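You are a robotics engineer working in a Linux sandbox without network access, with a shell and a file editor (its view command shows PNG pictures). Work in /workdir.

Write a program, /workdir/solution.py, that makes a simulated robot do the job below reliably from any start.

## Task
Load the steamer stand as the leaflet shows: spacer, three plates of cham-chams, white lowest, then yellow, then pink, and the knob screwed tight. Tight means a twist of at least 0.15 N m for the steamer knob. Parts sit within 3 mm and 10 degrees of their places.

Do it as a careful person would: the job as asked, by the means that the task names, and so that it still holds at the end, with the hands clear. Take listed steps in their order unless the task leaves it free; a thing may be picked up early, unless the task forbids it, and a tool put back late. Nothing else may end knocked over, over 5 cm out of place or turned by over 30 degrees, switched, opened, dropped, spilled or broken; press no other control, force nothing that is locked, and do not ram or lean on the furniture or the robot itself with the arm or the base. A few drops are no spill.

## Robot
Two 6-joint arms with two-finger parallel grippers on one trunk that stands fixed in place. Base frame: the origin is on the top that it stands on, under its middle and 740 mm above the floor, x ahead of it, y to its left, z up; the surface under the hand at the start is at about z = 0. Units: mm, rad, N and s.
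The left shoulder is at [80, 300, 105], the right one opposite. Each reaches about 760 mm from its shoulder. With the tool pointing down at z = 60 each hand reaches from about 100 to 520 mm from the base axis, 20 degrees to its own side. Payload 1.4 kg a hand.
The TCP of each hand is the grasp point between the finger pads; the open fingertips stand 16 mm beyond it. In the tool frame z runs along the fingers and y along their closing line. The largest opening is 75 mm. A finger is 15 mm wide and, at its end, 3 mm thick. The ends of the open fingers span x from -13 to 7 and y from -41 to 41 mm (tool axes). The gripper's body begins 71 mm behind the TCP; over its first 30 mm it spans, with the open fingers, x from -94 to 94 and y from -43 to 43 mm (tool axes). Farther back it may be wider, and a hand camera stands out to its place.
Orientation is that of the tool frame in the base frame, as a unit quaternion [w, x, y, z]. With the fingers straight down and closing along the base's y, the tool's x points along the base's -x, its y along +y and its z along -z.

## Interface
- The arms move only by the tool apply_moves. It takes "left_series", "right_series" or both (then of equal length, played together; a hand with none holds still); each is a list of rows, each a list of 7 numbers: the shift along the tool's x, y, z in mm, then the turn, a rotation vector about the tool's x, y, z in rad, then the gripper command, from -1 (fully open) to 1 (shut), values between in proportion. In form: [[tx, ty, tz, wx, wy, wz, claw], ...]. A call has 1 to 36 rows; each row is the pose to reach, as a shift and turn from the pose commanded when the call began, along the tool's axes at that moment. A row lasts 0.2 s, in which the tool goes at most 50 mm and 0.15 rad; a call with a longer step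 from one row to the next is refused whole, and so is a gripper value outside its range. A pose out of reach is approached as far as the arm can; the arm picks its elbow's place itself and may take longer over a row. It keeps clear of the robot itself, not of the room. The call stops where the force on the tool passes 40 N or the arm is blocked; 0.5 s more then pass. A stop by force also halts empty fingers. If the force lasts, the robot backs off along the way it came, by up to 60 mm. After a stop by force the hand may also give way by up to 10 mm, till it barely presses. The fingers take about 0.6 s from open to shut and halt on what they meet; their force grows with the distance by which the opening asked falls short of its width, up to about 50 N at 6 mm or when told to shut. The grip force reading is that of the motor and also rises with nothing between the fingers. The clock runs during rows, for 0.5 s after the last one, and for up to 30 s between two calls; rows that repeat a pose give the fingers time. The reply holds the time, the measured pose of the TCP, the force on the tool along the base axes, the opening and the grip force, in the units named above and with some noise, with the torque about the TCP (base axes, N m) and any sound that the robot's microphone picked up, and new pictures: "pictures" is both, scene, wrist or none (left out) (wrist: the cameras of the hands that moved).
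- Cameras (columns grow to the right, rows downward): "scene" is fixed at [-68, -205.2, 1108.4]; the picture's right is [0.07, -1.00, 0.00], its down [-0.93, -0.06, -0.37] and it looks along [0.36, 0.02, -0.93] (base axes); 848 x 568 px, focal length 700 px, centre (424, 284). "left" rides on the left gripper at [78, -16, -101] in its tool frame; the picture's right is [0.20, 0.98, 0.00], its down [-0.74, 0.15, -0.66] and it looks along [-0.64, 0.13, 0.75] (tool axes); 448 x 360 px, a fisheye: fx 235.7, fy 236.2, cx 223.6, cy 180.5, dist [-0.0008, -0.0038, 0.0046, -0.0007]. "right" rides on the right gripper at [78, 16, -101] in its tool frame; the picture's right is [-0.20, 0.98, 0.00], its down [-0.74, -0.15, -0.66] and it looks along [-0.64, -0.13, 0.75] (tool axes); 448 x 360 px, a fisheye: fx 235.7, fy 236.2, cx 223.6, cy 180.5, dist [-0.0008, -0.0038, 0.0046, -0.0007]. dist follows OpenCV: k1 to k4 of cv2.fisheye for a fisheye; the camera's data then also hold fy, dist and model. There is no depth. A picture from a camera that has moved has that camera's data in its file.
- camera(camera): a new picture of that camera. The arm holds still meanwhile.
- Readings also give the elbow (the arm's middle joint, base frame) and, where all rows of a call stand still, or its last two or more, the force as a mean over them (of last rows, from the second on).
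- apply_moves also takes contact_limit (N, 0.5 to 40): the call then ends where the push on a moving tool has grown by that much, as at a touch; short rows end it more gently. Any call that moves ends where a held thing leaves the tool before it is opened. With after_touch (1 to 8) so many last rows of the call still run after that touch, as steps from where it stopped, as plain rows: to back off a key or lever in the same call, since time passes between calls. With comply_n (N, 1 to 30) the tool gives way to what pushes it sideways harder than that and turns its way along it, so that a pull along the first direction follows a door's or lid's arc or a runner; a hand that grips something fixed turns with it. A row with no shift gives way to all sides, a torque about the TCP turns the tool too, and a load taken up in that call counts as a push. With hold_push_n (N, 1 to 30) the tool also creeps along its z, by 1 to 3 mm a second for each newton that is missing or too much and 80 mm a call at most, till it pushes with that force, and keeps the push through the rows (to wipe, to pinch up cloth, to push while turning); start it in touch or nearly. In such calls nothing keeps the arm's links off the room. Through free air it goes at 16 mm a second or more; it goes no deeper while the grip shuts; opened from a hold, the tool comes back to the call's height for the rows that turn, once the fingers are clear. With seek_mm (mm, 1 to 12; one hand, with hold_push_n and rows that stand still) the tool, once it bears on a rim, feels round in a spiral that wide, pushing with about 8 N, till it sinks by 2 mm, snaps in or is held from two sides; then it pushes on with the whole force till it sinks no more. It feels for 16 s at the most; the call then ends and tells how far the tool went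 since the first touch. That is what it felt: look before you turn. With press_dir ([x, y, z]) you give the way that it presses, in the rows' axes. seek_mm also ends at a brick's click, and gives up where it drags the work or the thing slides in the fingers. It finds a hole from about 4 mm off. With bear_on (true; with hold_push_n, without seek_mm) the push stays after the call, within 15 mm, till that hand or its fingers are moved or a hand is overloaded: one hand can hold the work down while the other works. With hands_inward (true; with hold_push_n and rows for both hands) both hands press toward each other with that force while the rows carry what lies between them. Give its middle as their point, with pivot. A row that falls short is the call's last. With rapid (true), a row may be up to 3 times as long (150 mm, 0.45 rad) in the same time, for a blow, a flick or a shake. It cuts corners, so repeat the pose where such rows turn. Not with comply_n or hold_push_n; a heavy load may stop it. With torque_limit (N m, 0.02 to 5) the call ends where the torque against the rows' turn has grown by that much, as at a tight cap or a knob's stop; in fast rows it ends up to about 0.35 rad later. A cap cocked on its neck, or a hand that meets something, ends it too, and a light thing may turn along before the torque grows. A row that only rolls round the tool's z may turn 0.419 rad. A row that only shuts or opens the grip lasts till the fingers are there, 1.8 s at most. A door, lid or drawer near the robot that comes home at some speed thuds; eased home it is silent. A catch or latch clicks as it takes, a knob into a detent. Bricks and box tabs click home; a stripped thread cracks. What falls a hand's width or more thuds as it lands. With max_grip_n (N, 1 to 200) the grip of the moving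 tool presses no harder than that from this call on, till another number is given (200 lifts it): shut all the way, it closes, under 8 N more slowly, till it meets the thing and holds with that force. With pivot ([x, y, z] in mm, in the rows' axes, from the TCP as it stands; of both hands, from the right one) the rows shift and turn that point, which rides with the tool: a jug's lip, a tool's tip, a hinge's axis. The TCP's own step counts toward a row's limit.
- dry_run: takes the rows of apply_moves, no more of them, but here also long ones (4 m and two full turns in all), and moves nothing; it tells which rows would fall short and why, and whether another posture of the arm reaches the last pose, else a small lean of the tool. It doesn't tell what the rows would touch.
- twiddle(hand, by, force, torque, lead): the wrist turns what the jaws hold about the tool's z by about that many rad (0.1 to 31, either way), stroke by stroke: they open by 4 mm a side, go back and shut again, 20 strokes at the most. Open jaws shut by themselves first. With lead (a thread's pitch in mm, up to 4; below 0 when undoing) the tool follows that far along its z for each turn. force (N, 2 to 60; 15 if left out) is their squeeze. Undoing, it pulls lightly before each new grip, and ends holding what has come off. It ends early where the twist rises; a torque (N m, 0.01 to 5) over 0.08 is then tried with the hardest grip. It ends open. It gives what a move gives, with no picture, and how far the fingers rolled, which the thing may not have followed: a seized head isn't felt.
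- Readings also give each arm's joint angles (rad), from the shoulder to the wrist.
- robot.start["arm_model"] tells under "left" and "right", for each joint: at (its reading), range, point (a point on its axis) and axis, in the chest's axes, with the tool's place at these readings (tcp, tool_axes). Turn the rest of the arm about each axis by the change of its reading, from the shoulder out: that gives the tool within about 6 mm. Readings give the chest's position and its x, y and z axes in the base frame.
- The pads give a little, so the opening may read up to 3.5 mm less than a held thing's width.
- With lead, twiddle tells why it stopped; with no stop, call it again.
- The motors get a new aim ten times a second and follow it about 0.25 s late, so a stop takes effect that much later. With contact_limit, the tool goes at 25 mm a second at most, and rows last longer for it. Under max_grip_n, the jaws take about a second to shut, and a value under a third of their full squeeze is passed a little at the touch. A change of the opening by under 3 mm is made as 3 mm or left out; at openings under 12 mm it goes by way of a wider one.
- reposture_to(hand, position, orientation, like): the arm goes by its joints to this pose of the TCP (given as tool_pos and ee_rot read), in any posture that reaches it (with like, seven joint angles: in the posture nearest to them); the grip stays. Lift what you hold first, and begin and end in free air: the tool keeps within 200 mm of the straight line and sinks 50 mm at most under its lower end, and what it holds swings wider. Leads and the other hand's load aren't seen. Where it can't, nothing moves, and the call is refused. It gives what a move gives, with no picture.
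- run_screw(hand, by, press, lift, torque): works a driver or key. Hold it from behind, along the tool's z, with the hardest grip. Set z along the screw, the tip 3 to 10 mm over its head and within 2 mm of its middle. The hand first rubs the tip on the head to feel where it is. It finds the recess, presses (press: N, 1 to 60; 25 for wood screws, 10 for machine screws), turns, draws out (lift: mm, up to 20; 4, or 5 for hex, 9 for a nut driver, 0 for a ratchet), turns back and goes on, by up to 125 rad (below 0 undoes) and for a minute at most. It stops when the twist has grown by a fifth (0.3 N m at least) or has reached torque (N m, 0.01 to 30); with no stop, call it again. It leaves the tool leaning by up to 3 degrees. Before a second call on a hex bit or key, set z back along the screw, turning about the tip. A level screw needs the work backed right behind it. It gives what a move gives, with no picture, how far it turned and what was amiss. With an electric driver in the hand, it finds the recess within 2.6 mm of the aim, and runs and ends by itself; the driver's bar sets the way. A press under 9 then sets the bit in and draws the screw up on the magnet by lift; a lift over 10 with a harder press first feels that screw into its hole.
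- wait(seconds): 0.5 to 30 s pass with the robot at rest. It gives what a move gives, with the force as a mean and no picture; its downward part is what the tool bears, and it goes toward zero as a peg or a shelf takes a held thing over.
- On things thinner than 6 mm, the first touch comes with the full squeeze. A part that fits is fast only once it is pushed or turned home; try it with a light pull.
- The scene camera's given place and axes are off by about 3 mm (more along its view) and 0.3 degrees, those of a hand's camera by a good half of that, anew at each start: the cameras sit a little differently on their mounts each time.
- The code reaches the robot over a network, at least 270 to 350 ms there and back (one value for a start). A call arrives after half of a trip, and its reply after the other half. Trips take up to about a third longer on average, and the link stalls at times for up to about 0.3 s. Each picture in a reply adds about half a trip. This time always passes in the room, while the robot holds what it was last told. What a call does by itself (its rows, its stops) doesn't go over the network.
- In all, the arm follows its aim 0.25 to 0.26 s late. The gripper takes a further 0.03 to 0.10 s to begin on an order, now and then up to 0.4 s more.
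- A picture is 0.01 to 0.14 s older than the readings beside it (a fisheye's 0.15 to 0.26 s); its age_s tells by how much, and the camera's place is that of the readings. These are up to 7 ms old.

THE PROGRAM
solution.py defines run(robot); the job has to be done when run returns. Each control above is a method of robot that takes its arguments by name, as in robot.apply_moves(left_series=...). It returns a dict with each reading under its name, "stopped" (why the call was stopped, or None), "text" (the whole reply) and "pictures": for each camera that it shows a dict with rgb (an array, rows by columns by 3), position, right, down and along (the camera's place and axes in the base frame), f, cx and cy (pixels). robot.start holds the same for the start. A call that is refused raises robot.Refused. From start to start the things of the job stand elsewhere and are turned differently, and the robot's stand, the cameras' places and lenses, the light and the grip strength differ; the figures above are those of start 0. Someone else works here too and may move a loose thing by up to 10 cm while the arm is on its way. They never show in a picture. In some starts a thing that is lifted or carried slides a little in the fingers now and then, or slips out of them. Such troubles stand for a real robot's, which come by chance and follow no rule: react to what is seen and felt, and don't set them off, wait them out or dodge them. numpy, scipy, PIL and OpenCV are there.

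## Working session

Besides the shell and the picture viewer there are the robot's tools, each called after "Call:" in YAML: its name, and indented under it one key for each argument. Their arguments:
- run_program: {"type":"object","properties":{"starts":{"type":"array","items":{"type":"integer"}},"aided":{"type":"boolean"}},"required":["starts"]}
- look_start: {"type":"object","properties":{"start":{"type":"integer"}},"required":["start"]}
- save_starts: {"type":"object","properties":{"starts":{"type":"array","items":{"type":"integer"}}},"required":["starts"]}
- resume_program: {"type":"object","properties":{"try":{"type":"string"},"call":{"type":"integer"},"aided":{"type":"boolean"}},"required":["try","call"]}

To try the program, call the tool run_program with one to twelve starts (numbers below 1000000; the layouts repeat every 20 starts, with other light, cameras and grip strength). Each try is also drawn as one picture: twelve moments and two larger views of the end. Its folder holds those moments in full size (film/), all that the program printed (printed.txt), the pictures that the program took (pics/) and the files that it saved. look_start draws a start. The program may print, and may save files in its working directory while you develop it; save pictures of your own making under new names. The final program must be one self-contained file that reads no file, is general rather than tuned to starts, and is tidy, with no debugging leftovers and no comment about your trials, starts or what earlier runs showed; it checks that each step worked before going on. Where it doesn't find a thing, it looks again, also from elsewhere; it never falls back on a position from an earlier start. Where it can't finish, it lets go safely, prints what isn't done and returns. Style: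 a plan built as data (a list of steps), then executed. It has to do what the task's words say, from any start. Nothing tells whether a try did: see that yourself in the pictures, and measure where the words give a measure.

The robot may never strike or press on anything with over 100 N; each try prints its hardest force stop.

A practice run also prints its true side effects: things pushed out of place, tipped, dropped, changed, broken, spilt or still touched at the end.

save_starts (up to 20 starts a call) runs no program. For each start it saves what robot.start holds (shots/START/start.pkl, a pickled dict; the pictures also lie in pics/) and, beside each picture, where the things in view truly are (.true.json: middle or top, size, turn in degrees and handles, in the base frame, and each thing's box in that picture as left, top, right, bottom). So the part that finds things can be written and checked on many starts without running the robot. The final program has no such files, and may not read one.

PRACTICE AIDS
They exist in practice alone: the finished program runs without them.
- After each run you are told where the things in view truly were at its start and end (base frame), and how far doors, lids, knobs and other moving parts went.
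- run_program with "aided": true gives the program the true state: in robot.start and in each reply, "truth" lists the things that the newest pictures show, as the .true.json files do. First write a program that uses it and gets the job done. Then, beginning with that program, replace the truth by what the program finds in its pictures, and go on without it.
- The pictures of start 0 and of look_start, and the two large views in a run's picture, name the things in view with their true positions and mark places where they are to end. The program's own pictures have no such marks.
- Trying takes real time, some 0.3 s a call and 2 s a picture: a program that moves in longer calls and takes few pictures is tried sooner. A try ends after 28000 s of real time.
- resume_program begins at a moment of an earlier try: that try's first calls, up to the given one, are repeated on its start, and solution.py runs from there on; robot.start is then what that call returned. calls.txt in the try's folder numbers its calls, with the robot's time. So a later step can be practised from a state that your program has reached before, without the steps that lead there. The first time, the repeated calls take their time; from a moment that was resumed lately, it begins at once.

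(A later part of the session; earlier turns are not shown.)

```bash
cd /workdir/dev; wc -l src/*.py; cat src/a_kin.py src/b_room.py
```

```text
  186 src/a_kin.py
  178 src/b_room.py
  347 src/c_arm.py
  204 src/d_view.py
  191 src/e_parts.py
  239 src/f_find.py
   74 src/g_choose.py
  132 src/h_survey.py
 1551 total
import copy
import math
from collections import namedtuple

import cv2
import numpy as np
from scipy import ndimage
from scipy.sparse.csgraph import dijkstra
from scipy.spatial.transform import Rotation

rad = np.radians
norm = np.linalg.norm
UP = np.array([0.0, 0.0, 1.0])
QUARTER = math.pi / 2


class Setback(Exception):
    """A step did not work, but may at another attempt."""


class Stuck(Exception):
    """The job cannot be carried on."""


# ---------------------------------------------------------------- poses (most take arrays of them)

def rot(vector):
    return Rotation.from_rotvec(np.array(vector, float)).as_matrix()


def spin(axis, angle):
    R = np.zeros(np.shape(angle) + (3, 3))
    i, j = (axis + 1) % 3, (axis + 2) % 3
    R[..., axis, axis] = 1
    R[..., i, i] = R[..., j, j] = np.cos(angle)
    R[..., j, i] = np.sin(angle)
    R[..., i, j] = -R[..., j, i]
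    return R


def pose(position=(0, 0, 0), axes=np.eye(3)):
    T = np.zeros(np.broadcast_shapes(np.shape(position)[:-1], axes.shape[:-2]) + (4, 4))
    T[..., :3, :3], T[..., :3, 3], T[..., 3, 3] = axes, position, 1
    return T


def inverse(T):
    back = np.swapaxes(T[..., :3, :3], -1, -2)
    return pose(-(back @ T[..., :3, 3:])[..., 0], back)


def carry(T, points):
    return np.asarray(points, float) @ np.swapaxes(T[..., :3, :3], -1, -2) + (
        T[:3, 3] if T.ndim == 2 else T[..., None, :3, 3])


def shifted(T, by):
    return pose(T[..., :3, 3] + by, T[..., :3, :3])


def upright(position, yaw=0.0):
    return pose(position, spin(2, yaw))


def nudged(T, by):
    """T shifted by by[:3] and turned about its own origin by the rotation vector by[3:]."""
    return pose(T[..., :3, 3] + by[..., :3], rot(by[..., 3:]) @ T[..., :3, :3])


def difference(A, B):
    """The nudge that takes B to A."""
    turn = A[..., :3, :3] @ np.swapaxes(B[..., :3, :3], -1, -2)
    return np.concatenate([A[..., :3, 3] - B[..., :3, 3], Rotation.from_matrix(turn).as_rotvec()], -1)


def yaw_of(T):
    return np.arctan2(T[..., 1, 0], T[..., 0, 0])


def lean_of(T):
    return math.acos(np.clip(T[2, 2], -1, 1))


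def wrap(angle, period=2 * math.pi):
    return (angle + period / 2) % period - period / 2


def flat(angle):
    return np.stack([np.cos(angle), np.sin(angle), 0.0 * angle], -1)


def unit(vectors):
    return vectors / (norm(vectors, axis=-1, keepdims=True) + 1e-12)


def gap(a, b):
    return norm(np.asarray(a)[..., :2] - np.asarray(b)[..., :2], axis=-1)


def grid(*values):
    return np.stack(np.meshgrid(*values, indexing="ij"), -1).reshape(-1, len(values)).astype(float)


def circle(radius, height, count):
    outward = flat(np.arange(count) * 2 * math.pi / count)
    return radius * outward + height * UP, outward


def hand_axes(heading, tilt, bank=0.0):
    """Fingers down, tipped toward `heading` by `tilt`; the closing line dips by `bank`."""
    return spin(2, heading) @ spin(0, bank) @ spin(1, -tilt) @ np.diag([-1.0, 1.0, -1.0])


# ---------------------------------------------------------------- the arm's geometry

FOOT = {"left": np.array([60.0, 300.0, 105.0]), "right": np.array([60.0, -300.0, 105.0])}
LINKS = np.array([[20, 0, 0], [0, 0, 264], [245, 0, 60], [73.9, 0, 0], [0, 0, 0], [166.4, 0, -44]])
AXES = (2, 1, 1, 1, 2, 0)
FLANGE = np.array([[0, 0, 1], [0, 1, 0], [-1, 0, 0]], float)
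LOWEST = np.array([-2.5, -1.45, -1.02, -1.5, -1.5, -2.03])
HIGHEST = np.array([2.5, 2.0, 1.40, 1.52, 1.5, 2.03])


def chain(foot, q):
    """The tool's pose, and each joint's place and axis."""
    p, R = np.broadcast_to(foot[:3, 3], q.shape[:-1] + (3,)), foot[:3, :3]
    places, axes = [], []
    for k, (axis, link) in enumerate(zip(AXES, LINKS)):
        R = R @ spin(axis, q[..., k])
        places.append(p)
        axes.append(R[..., axis])
        p = p + R @ link
    return pose(p, R @ FLANGE), np.stack(places, -2), np.stack(axes, -2)


def joints_for(foot, T):
    """Joint angles with the elbow up; NaN where the arm is too short."""
    T = inverse(foot) @ T
    wrist = T[..., :3, 3] - LINKS[5, 0] * T[..., :3, 2] + LINKS[5, 2] * T[..., :3, 0]
    swing = np.arctan2(wrist[..., 1], wrist[..., 0])
    M = spin(2, -swing) @ T[..., :3, :3] @ FLANGE.T
    pitch = wrap(np.arctan2(-M[..., 2, 0], M[..., 0, 0]) - QUARTER) + QUARTER
    out = np.hypot(wrist[..., 0], wrist[..., 1]) - LINKS[0, 0] - LINKS[3, 0] * np.cos(pitch)
    high = wrist[..., 2] + LINKS[3, 0] * np.sin(pitch)
    upper, fore, span = LINKS[1, 2], norm(LINKS[2]), np.hypot(out, high)
    span = np.where((span > 30) & (span < upper + fore), span, np.nan)
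    shoulder = np.arctan2(out, high) - np.arccos((upper**2 + span**2 - fore**2) / (2 * upper * span))
    elbow = (math.pi - np.arccos((upper**2 + fore**2 - span**2) / (2 * upper * fore))
             - math.atan2(LINKS[2, 0], LINKS[2, 2]))
    return np.stack([swing, shoulder, elbow, pitch - shoulder - elbow,
                     np.arcsin(np.clip(M[..., 1, 0], -1, 1)), np.arctan2(-M[..., 1, 2], M[..., 1, 1])], -1)


def gravity_torques(q, load):
    """What each joint bears (N m), with `load` kg at the tool."""
    T, places, axes = chain(np.eye(4), q)
    p, x, z = np.moveaxis(places, -2, 0), T[..., :3, 0], T[..., :3, 2]
    weights = [(1, 1.47, (p[1] + p[2]) / 2), (2, 0.98, (p[2] + p[3]) / 2), (3, 0.47, 0.3 * p[3] + 0.7 * p[4]),
               (4, 0.40, p[4] + 15 * z), (5, 0.55, p[4] + 85 * z + 4 * x), (5, np.array(load)[..., None], T[..., :3, 3])]
    return sum(9.81 * mass * levers(centre, places, axes) * (np.arange(6) <= k) for k, mass, centre in weights)


def levers(point, places, axes):
    """The torque at each joint (N m) of one newton that pulls straight down at the point."""
    return np.cross(point[..., None, :] - places, axes)[..., 2] / 1000


def hand_spheres(side, opening):
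    """The gripper and its camera as spheres (x, y, z, radius) in the tool frame."""
    spheres, outward = [], -1 if side == "left" else 1
    for z in (14.5, 10.5, 5.5, 0, -8, -18, -30, -42):
        r = np.interp(z, (-50, -5, 16), (15, 3.5, 1.4))
        back, front = -6 - 1.27 * (16 - z) + 1.3 * r, 7.5 - r
        spare = np.interp(z, (-40, 5), (4, 0))
        for x in np.linspace(back, front, 2 + int((front - back) / max(1.8 * r, 5))):
            spheres += [(x, sign * (opening / 2 + r), z, r + spare) for sign in (1, -1)]
    spheres += [(x, y, -72, 21) for x in (-78, -55, -31, -8) for y in (-28, 0, 28)]
    spheres += [(-44, 0, z, 37) for z in (-105, -135, -166)]
    spheres += [(x, outward * 0.13 * (x + 44), -113, 13) for x in (0, 15, 30, 45, 60)]
    return np.array(spheres + [(85, outward * 17, -109, 23)])


def link_spheres(places, along=np.array([1.5, 1.75, 2, 2.25, 2.5, 2.75, 3, 3.5])):
    """The upper arm, forearm and wrist as spheres: their centres and radii."""
    k, share = along.astype(int), along[:, None] % 1
    return places[..., k, :] * (1 - share) + places[..., k + 1, :] * share, np.full(len(k), 45.0)


# ---------------------------------------------------------------- the things and the room

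PLATE_RIM, PLATE_TOP, POCKET_FLOOR, POCKET_OUT, HUB_HEIGHT = 80.0, 10.2, 3.2, 46.0, 40.0
BASE_RIM, BASE_TOP, ROD_HALF, ROD_TOP, STUD_TOP = 60.0, 12.0, 4.0, 152.0, 168.0
SLEEVE_RADIUS, SPACER_HEIGHT, BORE_HALF = 9.0, 24.0, 4.2
KNOB_RADIUS, KNOB_HEIGHT = 16.0, 32.0
SWEET_HALVES = np.array([23.0, 12.0, 10.0])
BOARD_HALF, BOARD_TOP = 118.0, 12.0

# The ways a cham-cham can lie, as rolls about its length, and the height of its middle in each.
ROLLS, ROLL_HEIGHTS = rad([0, 47, -47, 90]), np.array([10.0, 11.7, 11.7, 12.0])

# Each kind as cylinders (radius, bottom, top) about its own z; a cham-cham is a capsule about its x.
CYLINDERS = {
    "stand": [(BASE_RIM, 0, 9), (5.7, 0, STUD_TOP)],
    "plate": [(PLATE_RIM, 0, PLATE_TOP), (SLEEVE_RADIUS, 0, HUB_HEIGHT)],
    "spacer": [(SLEEVE_RADIUS, 0, SPACER_HEIGHT)],
    "knob": [(KNOB_RADIUS, 0, KNOB_HEIGHT)],
    "stack": [(PLATE_RIM, 33, 140), (KNOB_RADIUS, 0, 190)],
}


def turned(*rings):
    """Points on a round part, from rings of (radius, height)."""
    return np.vstack([circle(radius, height, 36)[0] for radius, height in rings])


def sweet_cloud():
    """Points on a cham-cham, a blunt ellipsoid."""
    along, around = grid(np.linspace(-QUARTER, QUARTER, 29), np.arange(28) * math.pi / 14).T
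    way = np.c_[np.sin(along), np.cos(along) * np.cos(around), np.cos(along) * np.sin(around)]
    return way / norm(np.c_[way[:, 0], norm(way[:, 1:], 2.3, axis=1)], 2.5, axis=1)[:, None] * SWEET_HALVES


CLOUDS = {
    "sweet": sweet_cloud(),
    "spacer": turned((SLEEVE_RADIUS, 0), (SLEEVE_RADIUS, SPACER_HEIGHT)),
    "knob": turned((15.5, 15.5), (15.5, 29), (13, KNOB_HEIGHT)),
    "neck": turned((9.5, 0), (9.5, 15.5)),
}


def outside(across, along):
    """Signed distance from a corner, given the distances from its two sides."""
    return np.hypot(np.maximum(across, 0), np.maximum(along, 0)) + np.minimum(np.maximum(across, along), 0)


class Landmark:
    """A place where something rests for a while; sightings of it also calibrate the arms."""

    def __init__(self, T, height=0.0, doubt=0.2):
        self.place, self.height, self.doubt = np.array([*T[:2, 3], height, yaw_of(T)]), height, doubt

    @property
    def T(self):
        return upright(self.place[:3], self.place[3])


class Thing:
    """It rests at its `mark`, or sits at its `seat` (a pose in the stand's frame), or is held."""

    def __init__(self, kind, T, colour=None):
        self.kind, self.colour, self.T = kind, colour, T
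        self.mark = self.seat = None
        self.bed, self.askew, self.votes = 0.0, False, np.zeros(len(ROLLS))

    def __str__(self):
        return f"{self.colour} cham-cham" if self.colour else self.kind

    @property
    def at(self):
        return self.T[:3, 3]

    @property
    def stacked(self):
        return self.seat is not None

    @property
    def roll(self):
        return ROLLS[self.votes.argmax()]

    @property
    def roll_is_sure(self):
        return np.diff(np.sort(self.votes))[-1] >= 12

    def distance(self, points):
        x, y, z = np.moveaxis(carry(inverse(self.T), points), -1, 0)
        if self.kind == "sweet":
            return np.sqrt(np.maximum(np.abs(x) - 11, 0)**2 + y**2 + (1.15 * z)**2) - 12
        if self.kind == "board":
            return outside(outside(np.abs(x) - BOARD_HALF, np.abs(y) - BOARD_HALF), z - BOARD_TOP + 4)
        out = np.hypot(x, y)
        return np.min([outside(out - r, np.maximum(low - z, z - high)) for r, low, high in CYLINDERS[self.kind]], 0)

    def parts(self):
        """The convex clouds of points that make it up."""
        if self.kind == "sweet":
            return [carry(self.T, CLOUDS["sweet"][::5])]
        return [carry(self.T, turned((r, low), (r, high))) for r, low, high in CYLINDERS.get(self.kind, ())]

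    def spheres(self):
        if self.kind == "sweet":
            return np.array([(x, 0, 0, 11) for x in (-12, 0, 12)], float)
        r, low, high = CYLINDERS[self.kind][-1]
        core = [(0, 0, z, r + 1) for z in np.arange(low + r, high, r)]
        r, low, high = CYLINDERS[self.kind][0]
        disc = [(*(out * flat(a))[:2], high / 2, 7) for out in np.arange(r - 6, 20, -18)
                for a in np.linspace(0, 2 * math.pi, int(out / 2.5), endpoint=False)]
        return np.array(core + disc, float)


class Room:
    """What the arms must keep clear of: the things, the walls, low clutter and upright cards."""

    CELL, CLUTTER, FAR = 4.0, 50.0, 505.0
    SPOTS = grid(np.arange(-100, 800, CELL), np.arange(-900, 1000, CELL), [0]).reshape(225, 475, 3)

    def __init__(self):
        self.things, self.arms = [], []
        self.left_wall, self.back_wall = 420.0, 740.0
        by_a_foot = np.min([gap(self.SPOTS, foot) for foot in FOOT.values()], 0) < 130
        self.heights = np.where(by_a_foot, 0, STUD_TOP + 4)
        self.to_cards = self.FAR - self.SPOTS[..., 0]

    def all(self, kind, colour=None):
        return [t for t in self.things if t.kind == kind and colour in (None, t.colour)]

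    def one(self, kind):
        return next(iter(self.all(kind)), None)

    def loose(self, kind=None, colour=None):
        return [t for t in self.things if t.kind not in ("stand", "board") and t.mark
                and kind in (None, t.kind) and colour in (None, t.colour)]

    def stacked(self, kind, colour=None):
        return [t for t in self.all(kind, colour) if t.stacked]

    @property
    def top(self):
        return max(self.stacked("plate"), key=lambda plate: plate.seat[2, 3], default=None)

    def off_board(self, points):
        """How far outside the board's edge the points lie."""
        if not (board := self.one("board")):
            return np.full(np.shape(points)[:-1], 999.0)
        return outside(*np.moveaxis(np.abs(carry(inverse(board.T), points))[..., :2] - BOARD_HALF, -1, 0))

    def lay(self, thing):
        """Work out what a resting thing lies on, and so how high it is."""
        off = self.off_board(carry(thing.T, [(0, 0, 0), (-12, 0, 0), (12, 0, 0)]))
        thing.bed = BOARD_TOP * (off[0] < -4)
        thing.askew = thing.kind == "sweet" and off[0] >= -4 and off.min() < 14
        height = thing.bed + (ROLL_HEIGHTS[thing.votes.argmax()] if thing.kind == "sweet" else 0)
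        thing.mark.height, thing.mark.doubt = (13.0, 3.0) if thing.askew else (height, 0.5 if thing.kind == "sweet" else 0.2)

    def put(self, thing, T):
        thing.T, thing.seat, thing.mark = T, None, Landmark(T, T[2, 3])
        self.lay(thing)

    def cells(self, points):
        index = np.round((points - self.SPOTS[0, 0]) / self.CELL).astype(int)
        return tuple(np.clip(index[..., k], 0, self.SPOTS.shape[k] - 1) for k in (0, 1))

    def clearance(self, points, radii, skip=(), floor=0.0):
        """The least gap between each set of spheres and the room. The cards lean back."""
        x, y, z = np.moveaxis(points, -1, 0)
        ground = self.heights[self.cells(points)]
        cards = np.maximum(self.to_cards[self.cells(points - z[..., None] * (0.2, 0, 0))], z - 280)
        free = np.min([z - floor, self.left_wall - y, self.back_wall - x, np.hypot(x, y) - 55,
                       np.where(ground > 0, z - ground, 99), cards], 0)
        low, high = points.reshape(-1, 3).min(0), points.reshape(-1, 3).max(0)
        for thing in self.things:
            reach = 80 + {"board": 170, "stand": 170, "stack": 190, "plate": 80}.get(thing.kind, 32)
            if thing not in skip and (thing.at > low - reach).all() and (thing.at < high + reach).all():
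                free = np.minimum(free, thing.distance(points))
        return (free - radii).min(-1)
```

```bash
cd /workdir/dev; cat src/c_arm.py
```

```text
# ---------------------------------------------------------------- an arm

# How an arm differs from its readings: joint zeros, shift and tilt of its foot, shift and turn of its
# camera, and the flex per N m of the four joints that bear weight. What is usual, and how far it strays.
ZERO, FOOT_SHIFT, FOOT_TILT, EYE_SHIFT, EYE_TURN, FLEX = (
    slice(a, b) for a, b in ((0, 6), (6, 9), (9, 11), (11, 14), (14, 17), (17, 21)))
USUAL = np.r_[np.zeros(6), 0, 0, -2, rad([0, -0.9]), np.zeros(6), rad([0.065, 0.1, 0.3, 0.5])]
STRAY = np.r_[rad([0.7, 0.7, 0.9, 3, 2, 4]), 15, 10, 6, rad([0.3, 0.4]), 1.5, 1.5, 1.5, rad([0.15] * 3),
              rad([0.02, 0.06, 0.12, 0.2])]
SWING_PLAY, WRIST_PLAY, DEAD_BAND = rad(0.125), rad(0.07), rad(0.45)
MASS = {"plate": 0.1, "stand": 0.3}
WIDEST, TRAVEL_FLOOR, TRAVEL_GAP = 75.0, 36.0, 10.0
JOINT_REACH = np.array([400, 350, 300, 200, 170, 110.0])
STIFFNESS = np.array([80, 80, 80, 10, 10, 10.0])


def camera_of(picture):
    u, _, vt = np.linalg.svd(np.array([picture["right"], picture["down"], picture["along"]], float).T)
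    return pose(picture["position"], u @ vt)


def eased(count):
    """Shares of a way that start and end gently."""
    t = np.arange(1, count + 1) / count
    return t - 0.12 * np.sin(2 * math.pi * t)


class Arm:
    """Moves one arm. Poses and joint angles are the true ones, as far as the calibration knows them."""

    def __init__(self, robot, side, room):
        self.robot, self.side, self.room = robot, side, room
        self.errors, self.trim = USUAL.copy(), np.zeros(6)
        self.held, self.hold = None, None
        self.width, self.squeeze = WIDEST, 200
        self.rng = np.random.default_rng(0)
        self.note(robot.start)
        self.aim, self.swing = self.read, self.motors[0]
        self.first_motors, self.parked = self.motors, False
        self.rest = pose(FOOT[side] + (230, 0, 130), hand_axes(0, rad(30)))
        self.told_eye = inverse(self.read) @ camera_of(robot.start["pictures"][side])

    # -- from readings to the truth and back

    def note(self, reply):
        w, x, y, z = reply[f"{self.side}_ee_rot"]
        self.reply, self.opening = reply, reply[f"{self.side}_opening"]
        self.read = pose(reply[f"{self.side}_tool_pos"], Rotation.from_quat([x, y, z, w]).as_matrix())
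        self.motors = joints_for(pose(FOOT[self.side]), self.read)

    @property
    def foot(self):
        return pose(FOOT[self.side] + self.errors[FOOT_SHIFT], rot([*self.errors[FOOT_TILT], 0]))

    @property
    def eye(self):
        return nudged(self.told_eye, np.r_[self.errors[EYE_SHIFT], self.errors[EYE_TURN]])

    @property
    def load(self):
        return MASS.get(self.held.kind, 0.02) if self.held else 0.0

    @property
    def state(self):
        return self.motors, np.clip(self.swing - self.motors[0], -SWING_PLAY, SWING_PLAY), self.load

    def give(self, q, load):
        """By how much the links lie beyond the motors' readings, and the torques that cause it."""
        torques = gravity_torques(q, load)
        give = np.zeros_like(q) + self.errors[ZERO]
        give[..., 1:5] += self.errors[FLEX] * torques[..., 1:5]
        give[..., 3:5] += WRIST_PLAY * np.tanh(torques[..., 3:5] / 0.05)
        return give, torques

    def joints(self, motors, slack, load):
        give, torques = self.give(motors + self.errors[ZERO], load)
        return motors + give + np.multiply.outer(slack, np.eye(6)[0]), torques

    @property
    def q(self):
        return self.joints(*self.state)[0]

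    @property
    def T(self):
        return chain(self.foot, self.q)[0]

    def reach(self, T):
        return joints_for(self.foot, T)

    def leeway(self, q):
        """How far the joints are from their limits; negative where they can't get there."""
        zero = self.errors[ZERO]
        least = np.minimum(q - LOWEST - np.maximum(zero, 0), HIGHEST + np.minimum(zero + 0.02, zero) - q)
        return np.nan_to_num(np.minimum(least, HIGHEST + 0.03 - q).min(-1), nan=-1.0)

    # -- keeping clear

    def spheres(self, q, opening, cargo=None):
        T, places, _ = chain(self.foot, q)
        hand = hand_spheres(self.side, opening)
        if cargo:
            shape = cargo[0].spheres()
            hand = np.vstack([hand, np.c_[carry(cargo[1], shape[:, :3]), shape[:, 3]]])
        links, radii = link_spheres(places)
        return np.concatenate([carry(T, hand[:, :3]), links], -2), np.r_[hand[:, 3], radii]

    def clearance(self, q, opening=None, skip=(), floor=0.0, cargo=None):
        """The least gap to the room, the arm's own foot and the other arm at rest; -99 where out of reach."""
        q = np.atleast_2d(q)
        free, valid = np.full(len(q), -99.0), self.leeway(q) > 0
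        if not valid.any():
            return free
        points, radii = self.spheres(q[valid], self.opening if opening is None else opening, cargo)
        least = self.room.clearance(points, radii, (*skip, self.held), floor)
        for arm in self.room.arms:
            count = len(radii) - 8 * (arm is self)
            post = outside(gap(points[:, :count], FOOT[arm.side]) - 45, points[:, :count, 2] - 150)
            least = np.minimum(least, (post - radii[:count]).min(-1))
            if arm is not self:
                theirs, sizes = arm.spheres(arm.reach(arm.rest), WIDEST)
                mine, theirs, sizes = radii > 6, theirs[sizes > 12], sizes[sizes > 12] + 15
                apart = norm(points[:, mine, None] - theirs, axis=-1) - radii[mine, None] - sizes
                least = np.minimum(least, apart.min((1, 2)))
        free[valid] = least
        return free

    def travel_clearance(self, q):
        return self.clearance(q, floor=TRAVEL_FLOOR, cargo=self.held and (self.held, self.hold))

    def route(self, goal):
        """Joint angles to pass through on a clear way to the goal (a lazy road map)."""
        start = self.q
        start = np.where(self.leeway(start) > 0, start, self.inside(start))
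        ends = self.travel_clearance(np.array([start, goal]))
        for count in (0, 120, 400):
            share = np.clip(self.rng.uniform(-0.8, 1.8, (count, 1)) + self.rng.normal(0, 0.25, (count, 6)), 0, 1)
            lift = self.rng.random((count, 1)) * (self.rng.random((count, 6)) * [1, -0.9, -0.9, 1, 0, 0]
                                                  - [0.5, 0, -0.2, 0.5, 0, 0])
            nodes = self.inside(start + share * (goal - start) + lift * (1 + count / 400))
            nodes = np.vstack([start, goal, nodes[self.travel_clearance(nodes) > TRAVEL_GAP + 3]])
            lengths = norm((nodes[:, None] - nodes) * JOINT_REACH, axis=-1) + 30
            passed = set()
            for _ in range(300):
                before = dijkstra(lengths, indices=1, return_predecessors=True)[1]
                if before[0] < 0:
                    break
                way = [0]
                while way[-1] != 1:
                    way.append(before[way[-1]])
                for a, b in zip(way, way[1:]):
                    if (a, b) not in passed:
                        t = np.linspace(0, 1, 2 + int(lengths[a, b] / 12))
                        q = nodes[a] + t[:, None] * (nodes[b] - nodes[a])
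                        from_ends = norm((q[:, None] - nodes[:2]) * JOINT_REACH, axis=-1)
                        needed = np.minimum((ends - 1.5 + 0.1 * from_ends).min(1), TRAVEL_GAP)
                        if (self.travel_clearance(q) < needed).any():
                            lengths[a, b] = lengths[b, a] = 0
                            break
                        passed.add((a, b))
                else:
                    return nodes[way]
        raise Setback(f"no clear way for the {self.side} arm")

    def inside(self, q):
        zero = self.errors[ZERO]
        return np.clip(q, LOWEST + np.maximum(zero, 0) + 0.005, HIGHEST + np.minimum(zero, 0.03) - 0.005)

    # -- moving

    def send(self, path, push=0.0, **options):
        """Play true joint angles, a row each, pushing down with `push` N. Tells whether they were played out."""
        path = np.array(path)
        tools, places, axes = chain(self.foot, path)
        lead = levers(tools[:, :3, 3], places, axes) * np.reshape(push, (-1, 1)) / STIFFNESS
        motors = path - self.give(path, self.load)[0] + self.trim + lead
        return self.send_aims(chain(pose(FOOT[self.side]), motors)[0], **options)

    def send_aims(self, aims, **options):
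        steps, last, self.parked = [], self.aim, False
        for aim in aims:
            step = difference(aim, last)
            count = 1 + int(max(norm(step[:3]) / 48, norm(step[3:]) / 0.145))
            steps += [nudged(last, step * (k + 1) / count) for k in range(count)]
            last = aim
        for first in range(0, len(steps), 36):
            part = np.array(steps[first:first + 36])
            claw = np.full(len(part), 1 - 2 * self.width / WIDEST)
            rows = np.c_[difference(inverse(self.aim) @ part, np.eye(4)), claw].tolist()
            reply = self.robot.apply_moves(**{f"{self.side}_series": rows}, max_grip_n=self.squeeze, **options)
            self.note(reply)
            self.aim = part[-1]
            if reply["stopped"] or "out of reach" in reply["text"]:
                self.take_stock()
                return False
            for swing in joints_for(pose(FOOT[self.side]), part)[:, 0]:
                self.swing = np.clip(self.swing, swing - SWING_PLAY - DEAD_BAND, swing + SWING_PLAY + DEAD_BAND)
            self.swing = self.motors[0] + self.state[1]
        return True

    def take_stock(self):
        """After a move that was cut short, make the commanded pose the one where the hand is."""
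        self.cut_short, self.aim, self.trim = self.reply, self.read, np.zeros(6)
        try:
            self.note(self.robot.reposture_to(hand=self.side, position=self.reply[f"{self.side}_tool_pos"],
                                              orientation=self.reply[f"{self.side}_ee_rot"]))
        except self.robot.Refused:
            pass
        self.swing = self.motors[0] + self.state[1]

    def travel(self, T, pace=1.0):
        goal = self.reach(T)
        if self.leeway(goal) < 0:
            raise Setback(f"a pose is out of the {self.side} arm's reach")
        way, path = self.route(goal), []
        for a, b in zip(way, way[1:]):
            tools = chain(self.foot, a + np.linspace(0, 1, 9)[:, None] * (b - a))[0]
            steps = norm(difference(tools[1:], tools[:-1]).reshape(-1, 2, 3), axis=2) / (27, 0.082)
            path += list(a + eased(2 + int(8 * steps.max() / pace))[:, None] * (b - a))
        self.trim = np.zeros(6)
        if not self.send(path):
            raise Setback(f"the {self.side} arm was held up on its way")

    def park(self):
        if not self.parked:
            self.travel(self.rest)
            self.parked = True

    def line(self, start, end, step):
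        change = difference(end, start)
        count = 1 + int(max(norm(change[:3]), norm(change[3:]) * 150) / step)
        return self.reach(nudged(start, change * eased(count)[:, None]))

    def slide(self, T, step=8.0, start=None, **options):
        """Go straight to T, by about `step` mm a row."""
        path = self.line(self.T if start is None else start, T, step)
        if np.isnan(path).any():
            raise Setback(f"a straight move is out of the {self.side} arm's reach")
        return self.send(path, **options)

    def settle(self, T, within=0.5, tries=6):
        """Trim the command until the hand is truly at T. Returns the shift that is left."""
        goal = self.reach(T)
        for attempt in range(tries + 1):
            miss = difference(T, self.T)
            if attempt == tries or np.isnan(goal).any() or norm(miss * [1, 1, 0.8, 30, 30, 20]) < within * 1.15:
                break
            self.trim = np.clip(self.trim + 0.9 * (goal - self.q), -0.03, 0.03)
            self.send([goal])
        return miss[:3]

    def grip(self, width, squeeze=None, rows=2):
        """Set the opening (mm); with 0 the fingers shut on what is there with `squeeze` N."""
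        self.width, self.squeeze = width, squeeze or self.squeeze
        self.send_aims([self.aim] * rows)
        return self.opening

    def look(self):
        self.send_aims([self.aim], pictures="wrist")
        picture = self.reply["pictures"][self.side]
        axes = camera_of(picture)[:3, :3] @ self.told_eye[:3, :3].T
        self.motors = joints_for(pose(FOOT[self.side]), pose(self.read[:3, 3], axes))
        if self.held:
            self.held.T = self.T @ self.hold
        return View(picture, self)


# ---------------------------------------------------------------- calibration

Sighting = namedtuple("Sighting", "arm state mark seen weight height period")


class Calibration:
    """Fits both arms' errors and the landmarks' places to all sightings so far."""

    def __init__(self, arms):
        self.arms, self.sightings = arms, []

    def add(self, view, mark, T, spread, height, period):
        """`view` showed something at T, with that covariance, which sits `height` above the landmark."""
        spread = spread + np.diag(np.r_[0.3, 0.3, 0.3, rad([0.15, 0.15, 0.15])]**2)
        weight = np.linalg.cholesky(np.linalg.inv(spread)).T
        self.sightings.append(Sighting(view.arm, view.state, mark, inverse(view.T) @ T, weight, height, period))

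    @staticmethod
    def slopes(arm, states, seen=None):
        """Where poses in the arm's camera (else its tool) lie, and how that changes with each error."""
        q, torques = arm.joints(*map(np.array, zip(*states)))
        tool, places, axes = chain(arm.foot, q)
        T = tool if seen is None else tool @ arm.eye @ seen

        def turning(about, points):
            moved = np.cross(about, T[:, None, :3, 3] - points)
            return np.swapaxes(np.concatenate(np.broadcast_arrays(moved, about), -1), 1, 2)

        J = np.zeros((len(q), 6, len(USUAL)))
        J[..., ZERO] = turning(axes, places)
        J[..., FLEX] = J[..., 1:5] * torques[:, None, 1:5]
        J[:, :3, FOOT_SHIFT] = np.eye(3)
        J[..., FOOT_TILT] = turning(np.eye(3)[:2], places[:, :1])
        if seen is not None:
            J[:, :3, EYE_SHIFT] = tool[:, :3, :3]
            J[..., EYE_TURN] = turning(np.swapaxes(tool[:, :3, :3], 1, 2), (tool @ arm.eye)[:, None, :3, 3])
        return T, J

    def priors(self, arm):
        """Errors are near the usual, and small in the tool's place where the arm began."""
        T, J = self.slopes(arm, [(arm.first_motors, 0.0, 0.0)])
        off = T[0, :3, 3] - chain(pose(FOOT[arm.side]), arm.first_motors)[0][:3, 3]
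        return np.r_[(arm.errors - USUAL) / STRAY, off / 2.5], np.vstack([np.diag(1 / STRAY), J[0, :3] / 2.5])

    def misses(self, arm, sightings, tolerance):
        """The weighted misses of an arm's sightings, and their slopes by its errors and the landmark's place."""
        _, states, marks, seen, weight, heights, periods = zip(*sightings)
        T, J = self.slopes(arm, states, np.array(seen))
        places = np.array([mark.place for mark in marks])
        yaws = yaw_of(T) - wrap(yaw_of(T) - places[:, 3], np.array(periods))
        miss = np.array(weight) @ difference(T, upright(places[:, :3] + np.outer(heights, UP), yaws))[..., None]
        trust = 1 / np.sqrt(1 + (norm(miss, axis=1, keepdims=True) / tolerance)**2)
        J = np.concatenate([J, np.tile(-np.eye(6)[:, [0, 1, 2, 5]], (len(J), 1, 1))], -1)
        return trust * miss, trust * np.array(weight) @ J

    def solve(self, tolerances=(30, 4, 4)):
        n, marks = len(USUAL), list(dict.fromkeys(sighting.mark for sighting in self.sightings))
        column = {arm: np.arange(n) + n * k for k, arm in enumerate(self.arms)}
        column |= {mark: np.arange(4) + n * len(self.arms) + 4 * k for k, mark in enumerate(marks)}
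        size = n * len(self.arms) + 4 * len(marks)
        for tolerance in tolerances:
            normal, pull = 1e-6 * np.eye(size), np.zeros(size)
            for mark in marks:
                k = column[mark][2]
                normal[k, k], pull[k] = mark.doubt**-2, (mark.height - mark.place[2]) / mark.doubt**2
            for arm in self.arms:
                miss, J = self.priors(arm)
                normal[np.ix_(column[arm], column[arm])] += J.T @ J
                pull[column[arm]] -= J.T @ miss
                if sightings := [sighting for sighting in self.sightings if sighting.arm is arm]:
                    miss, J = self.misses(arm, sightings, tolerance)
                    columns = np.array([np.r_[column[arm], column[sighting.mark]] for sighting in sightings])
                    np.add.at(normal, (columns[:, :, None], columns[:, None]), np.swapaxes(J, 1, 2) @ J)
                    np.add.at(pull, columns, -(J * miss).sum(1))
            step = np.linalg.solve(normal, pull)
            for arm in self.arms:
                arm.errors += step[column[arm]]
            for mark in marks:
                mark.place += step[column[mark]]
```

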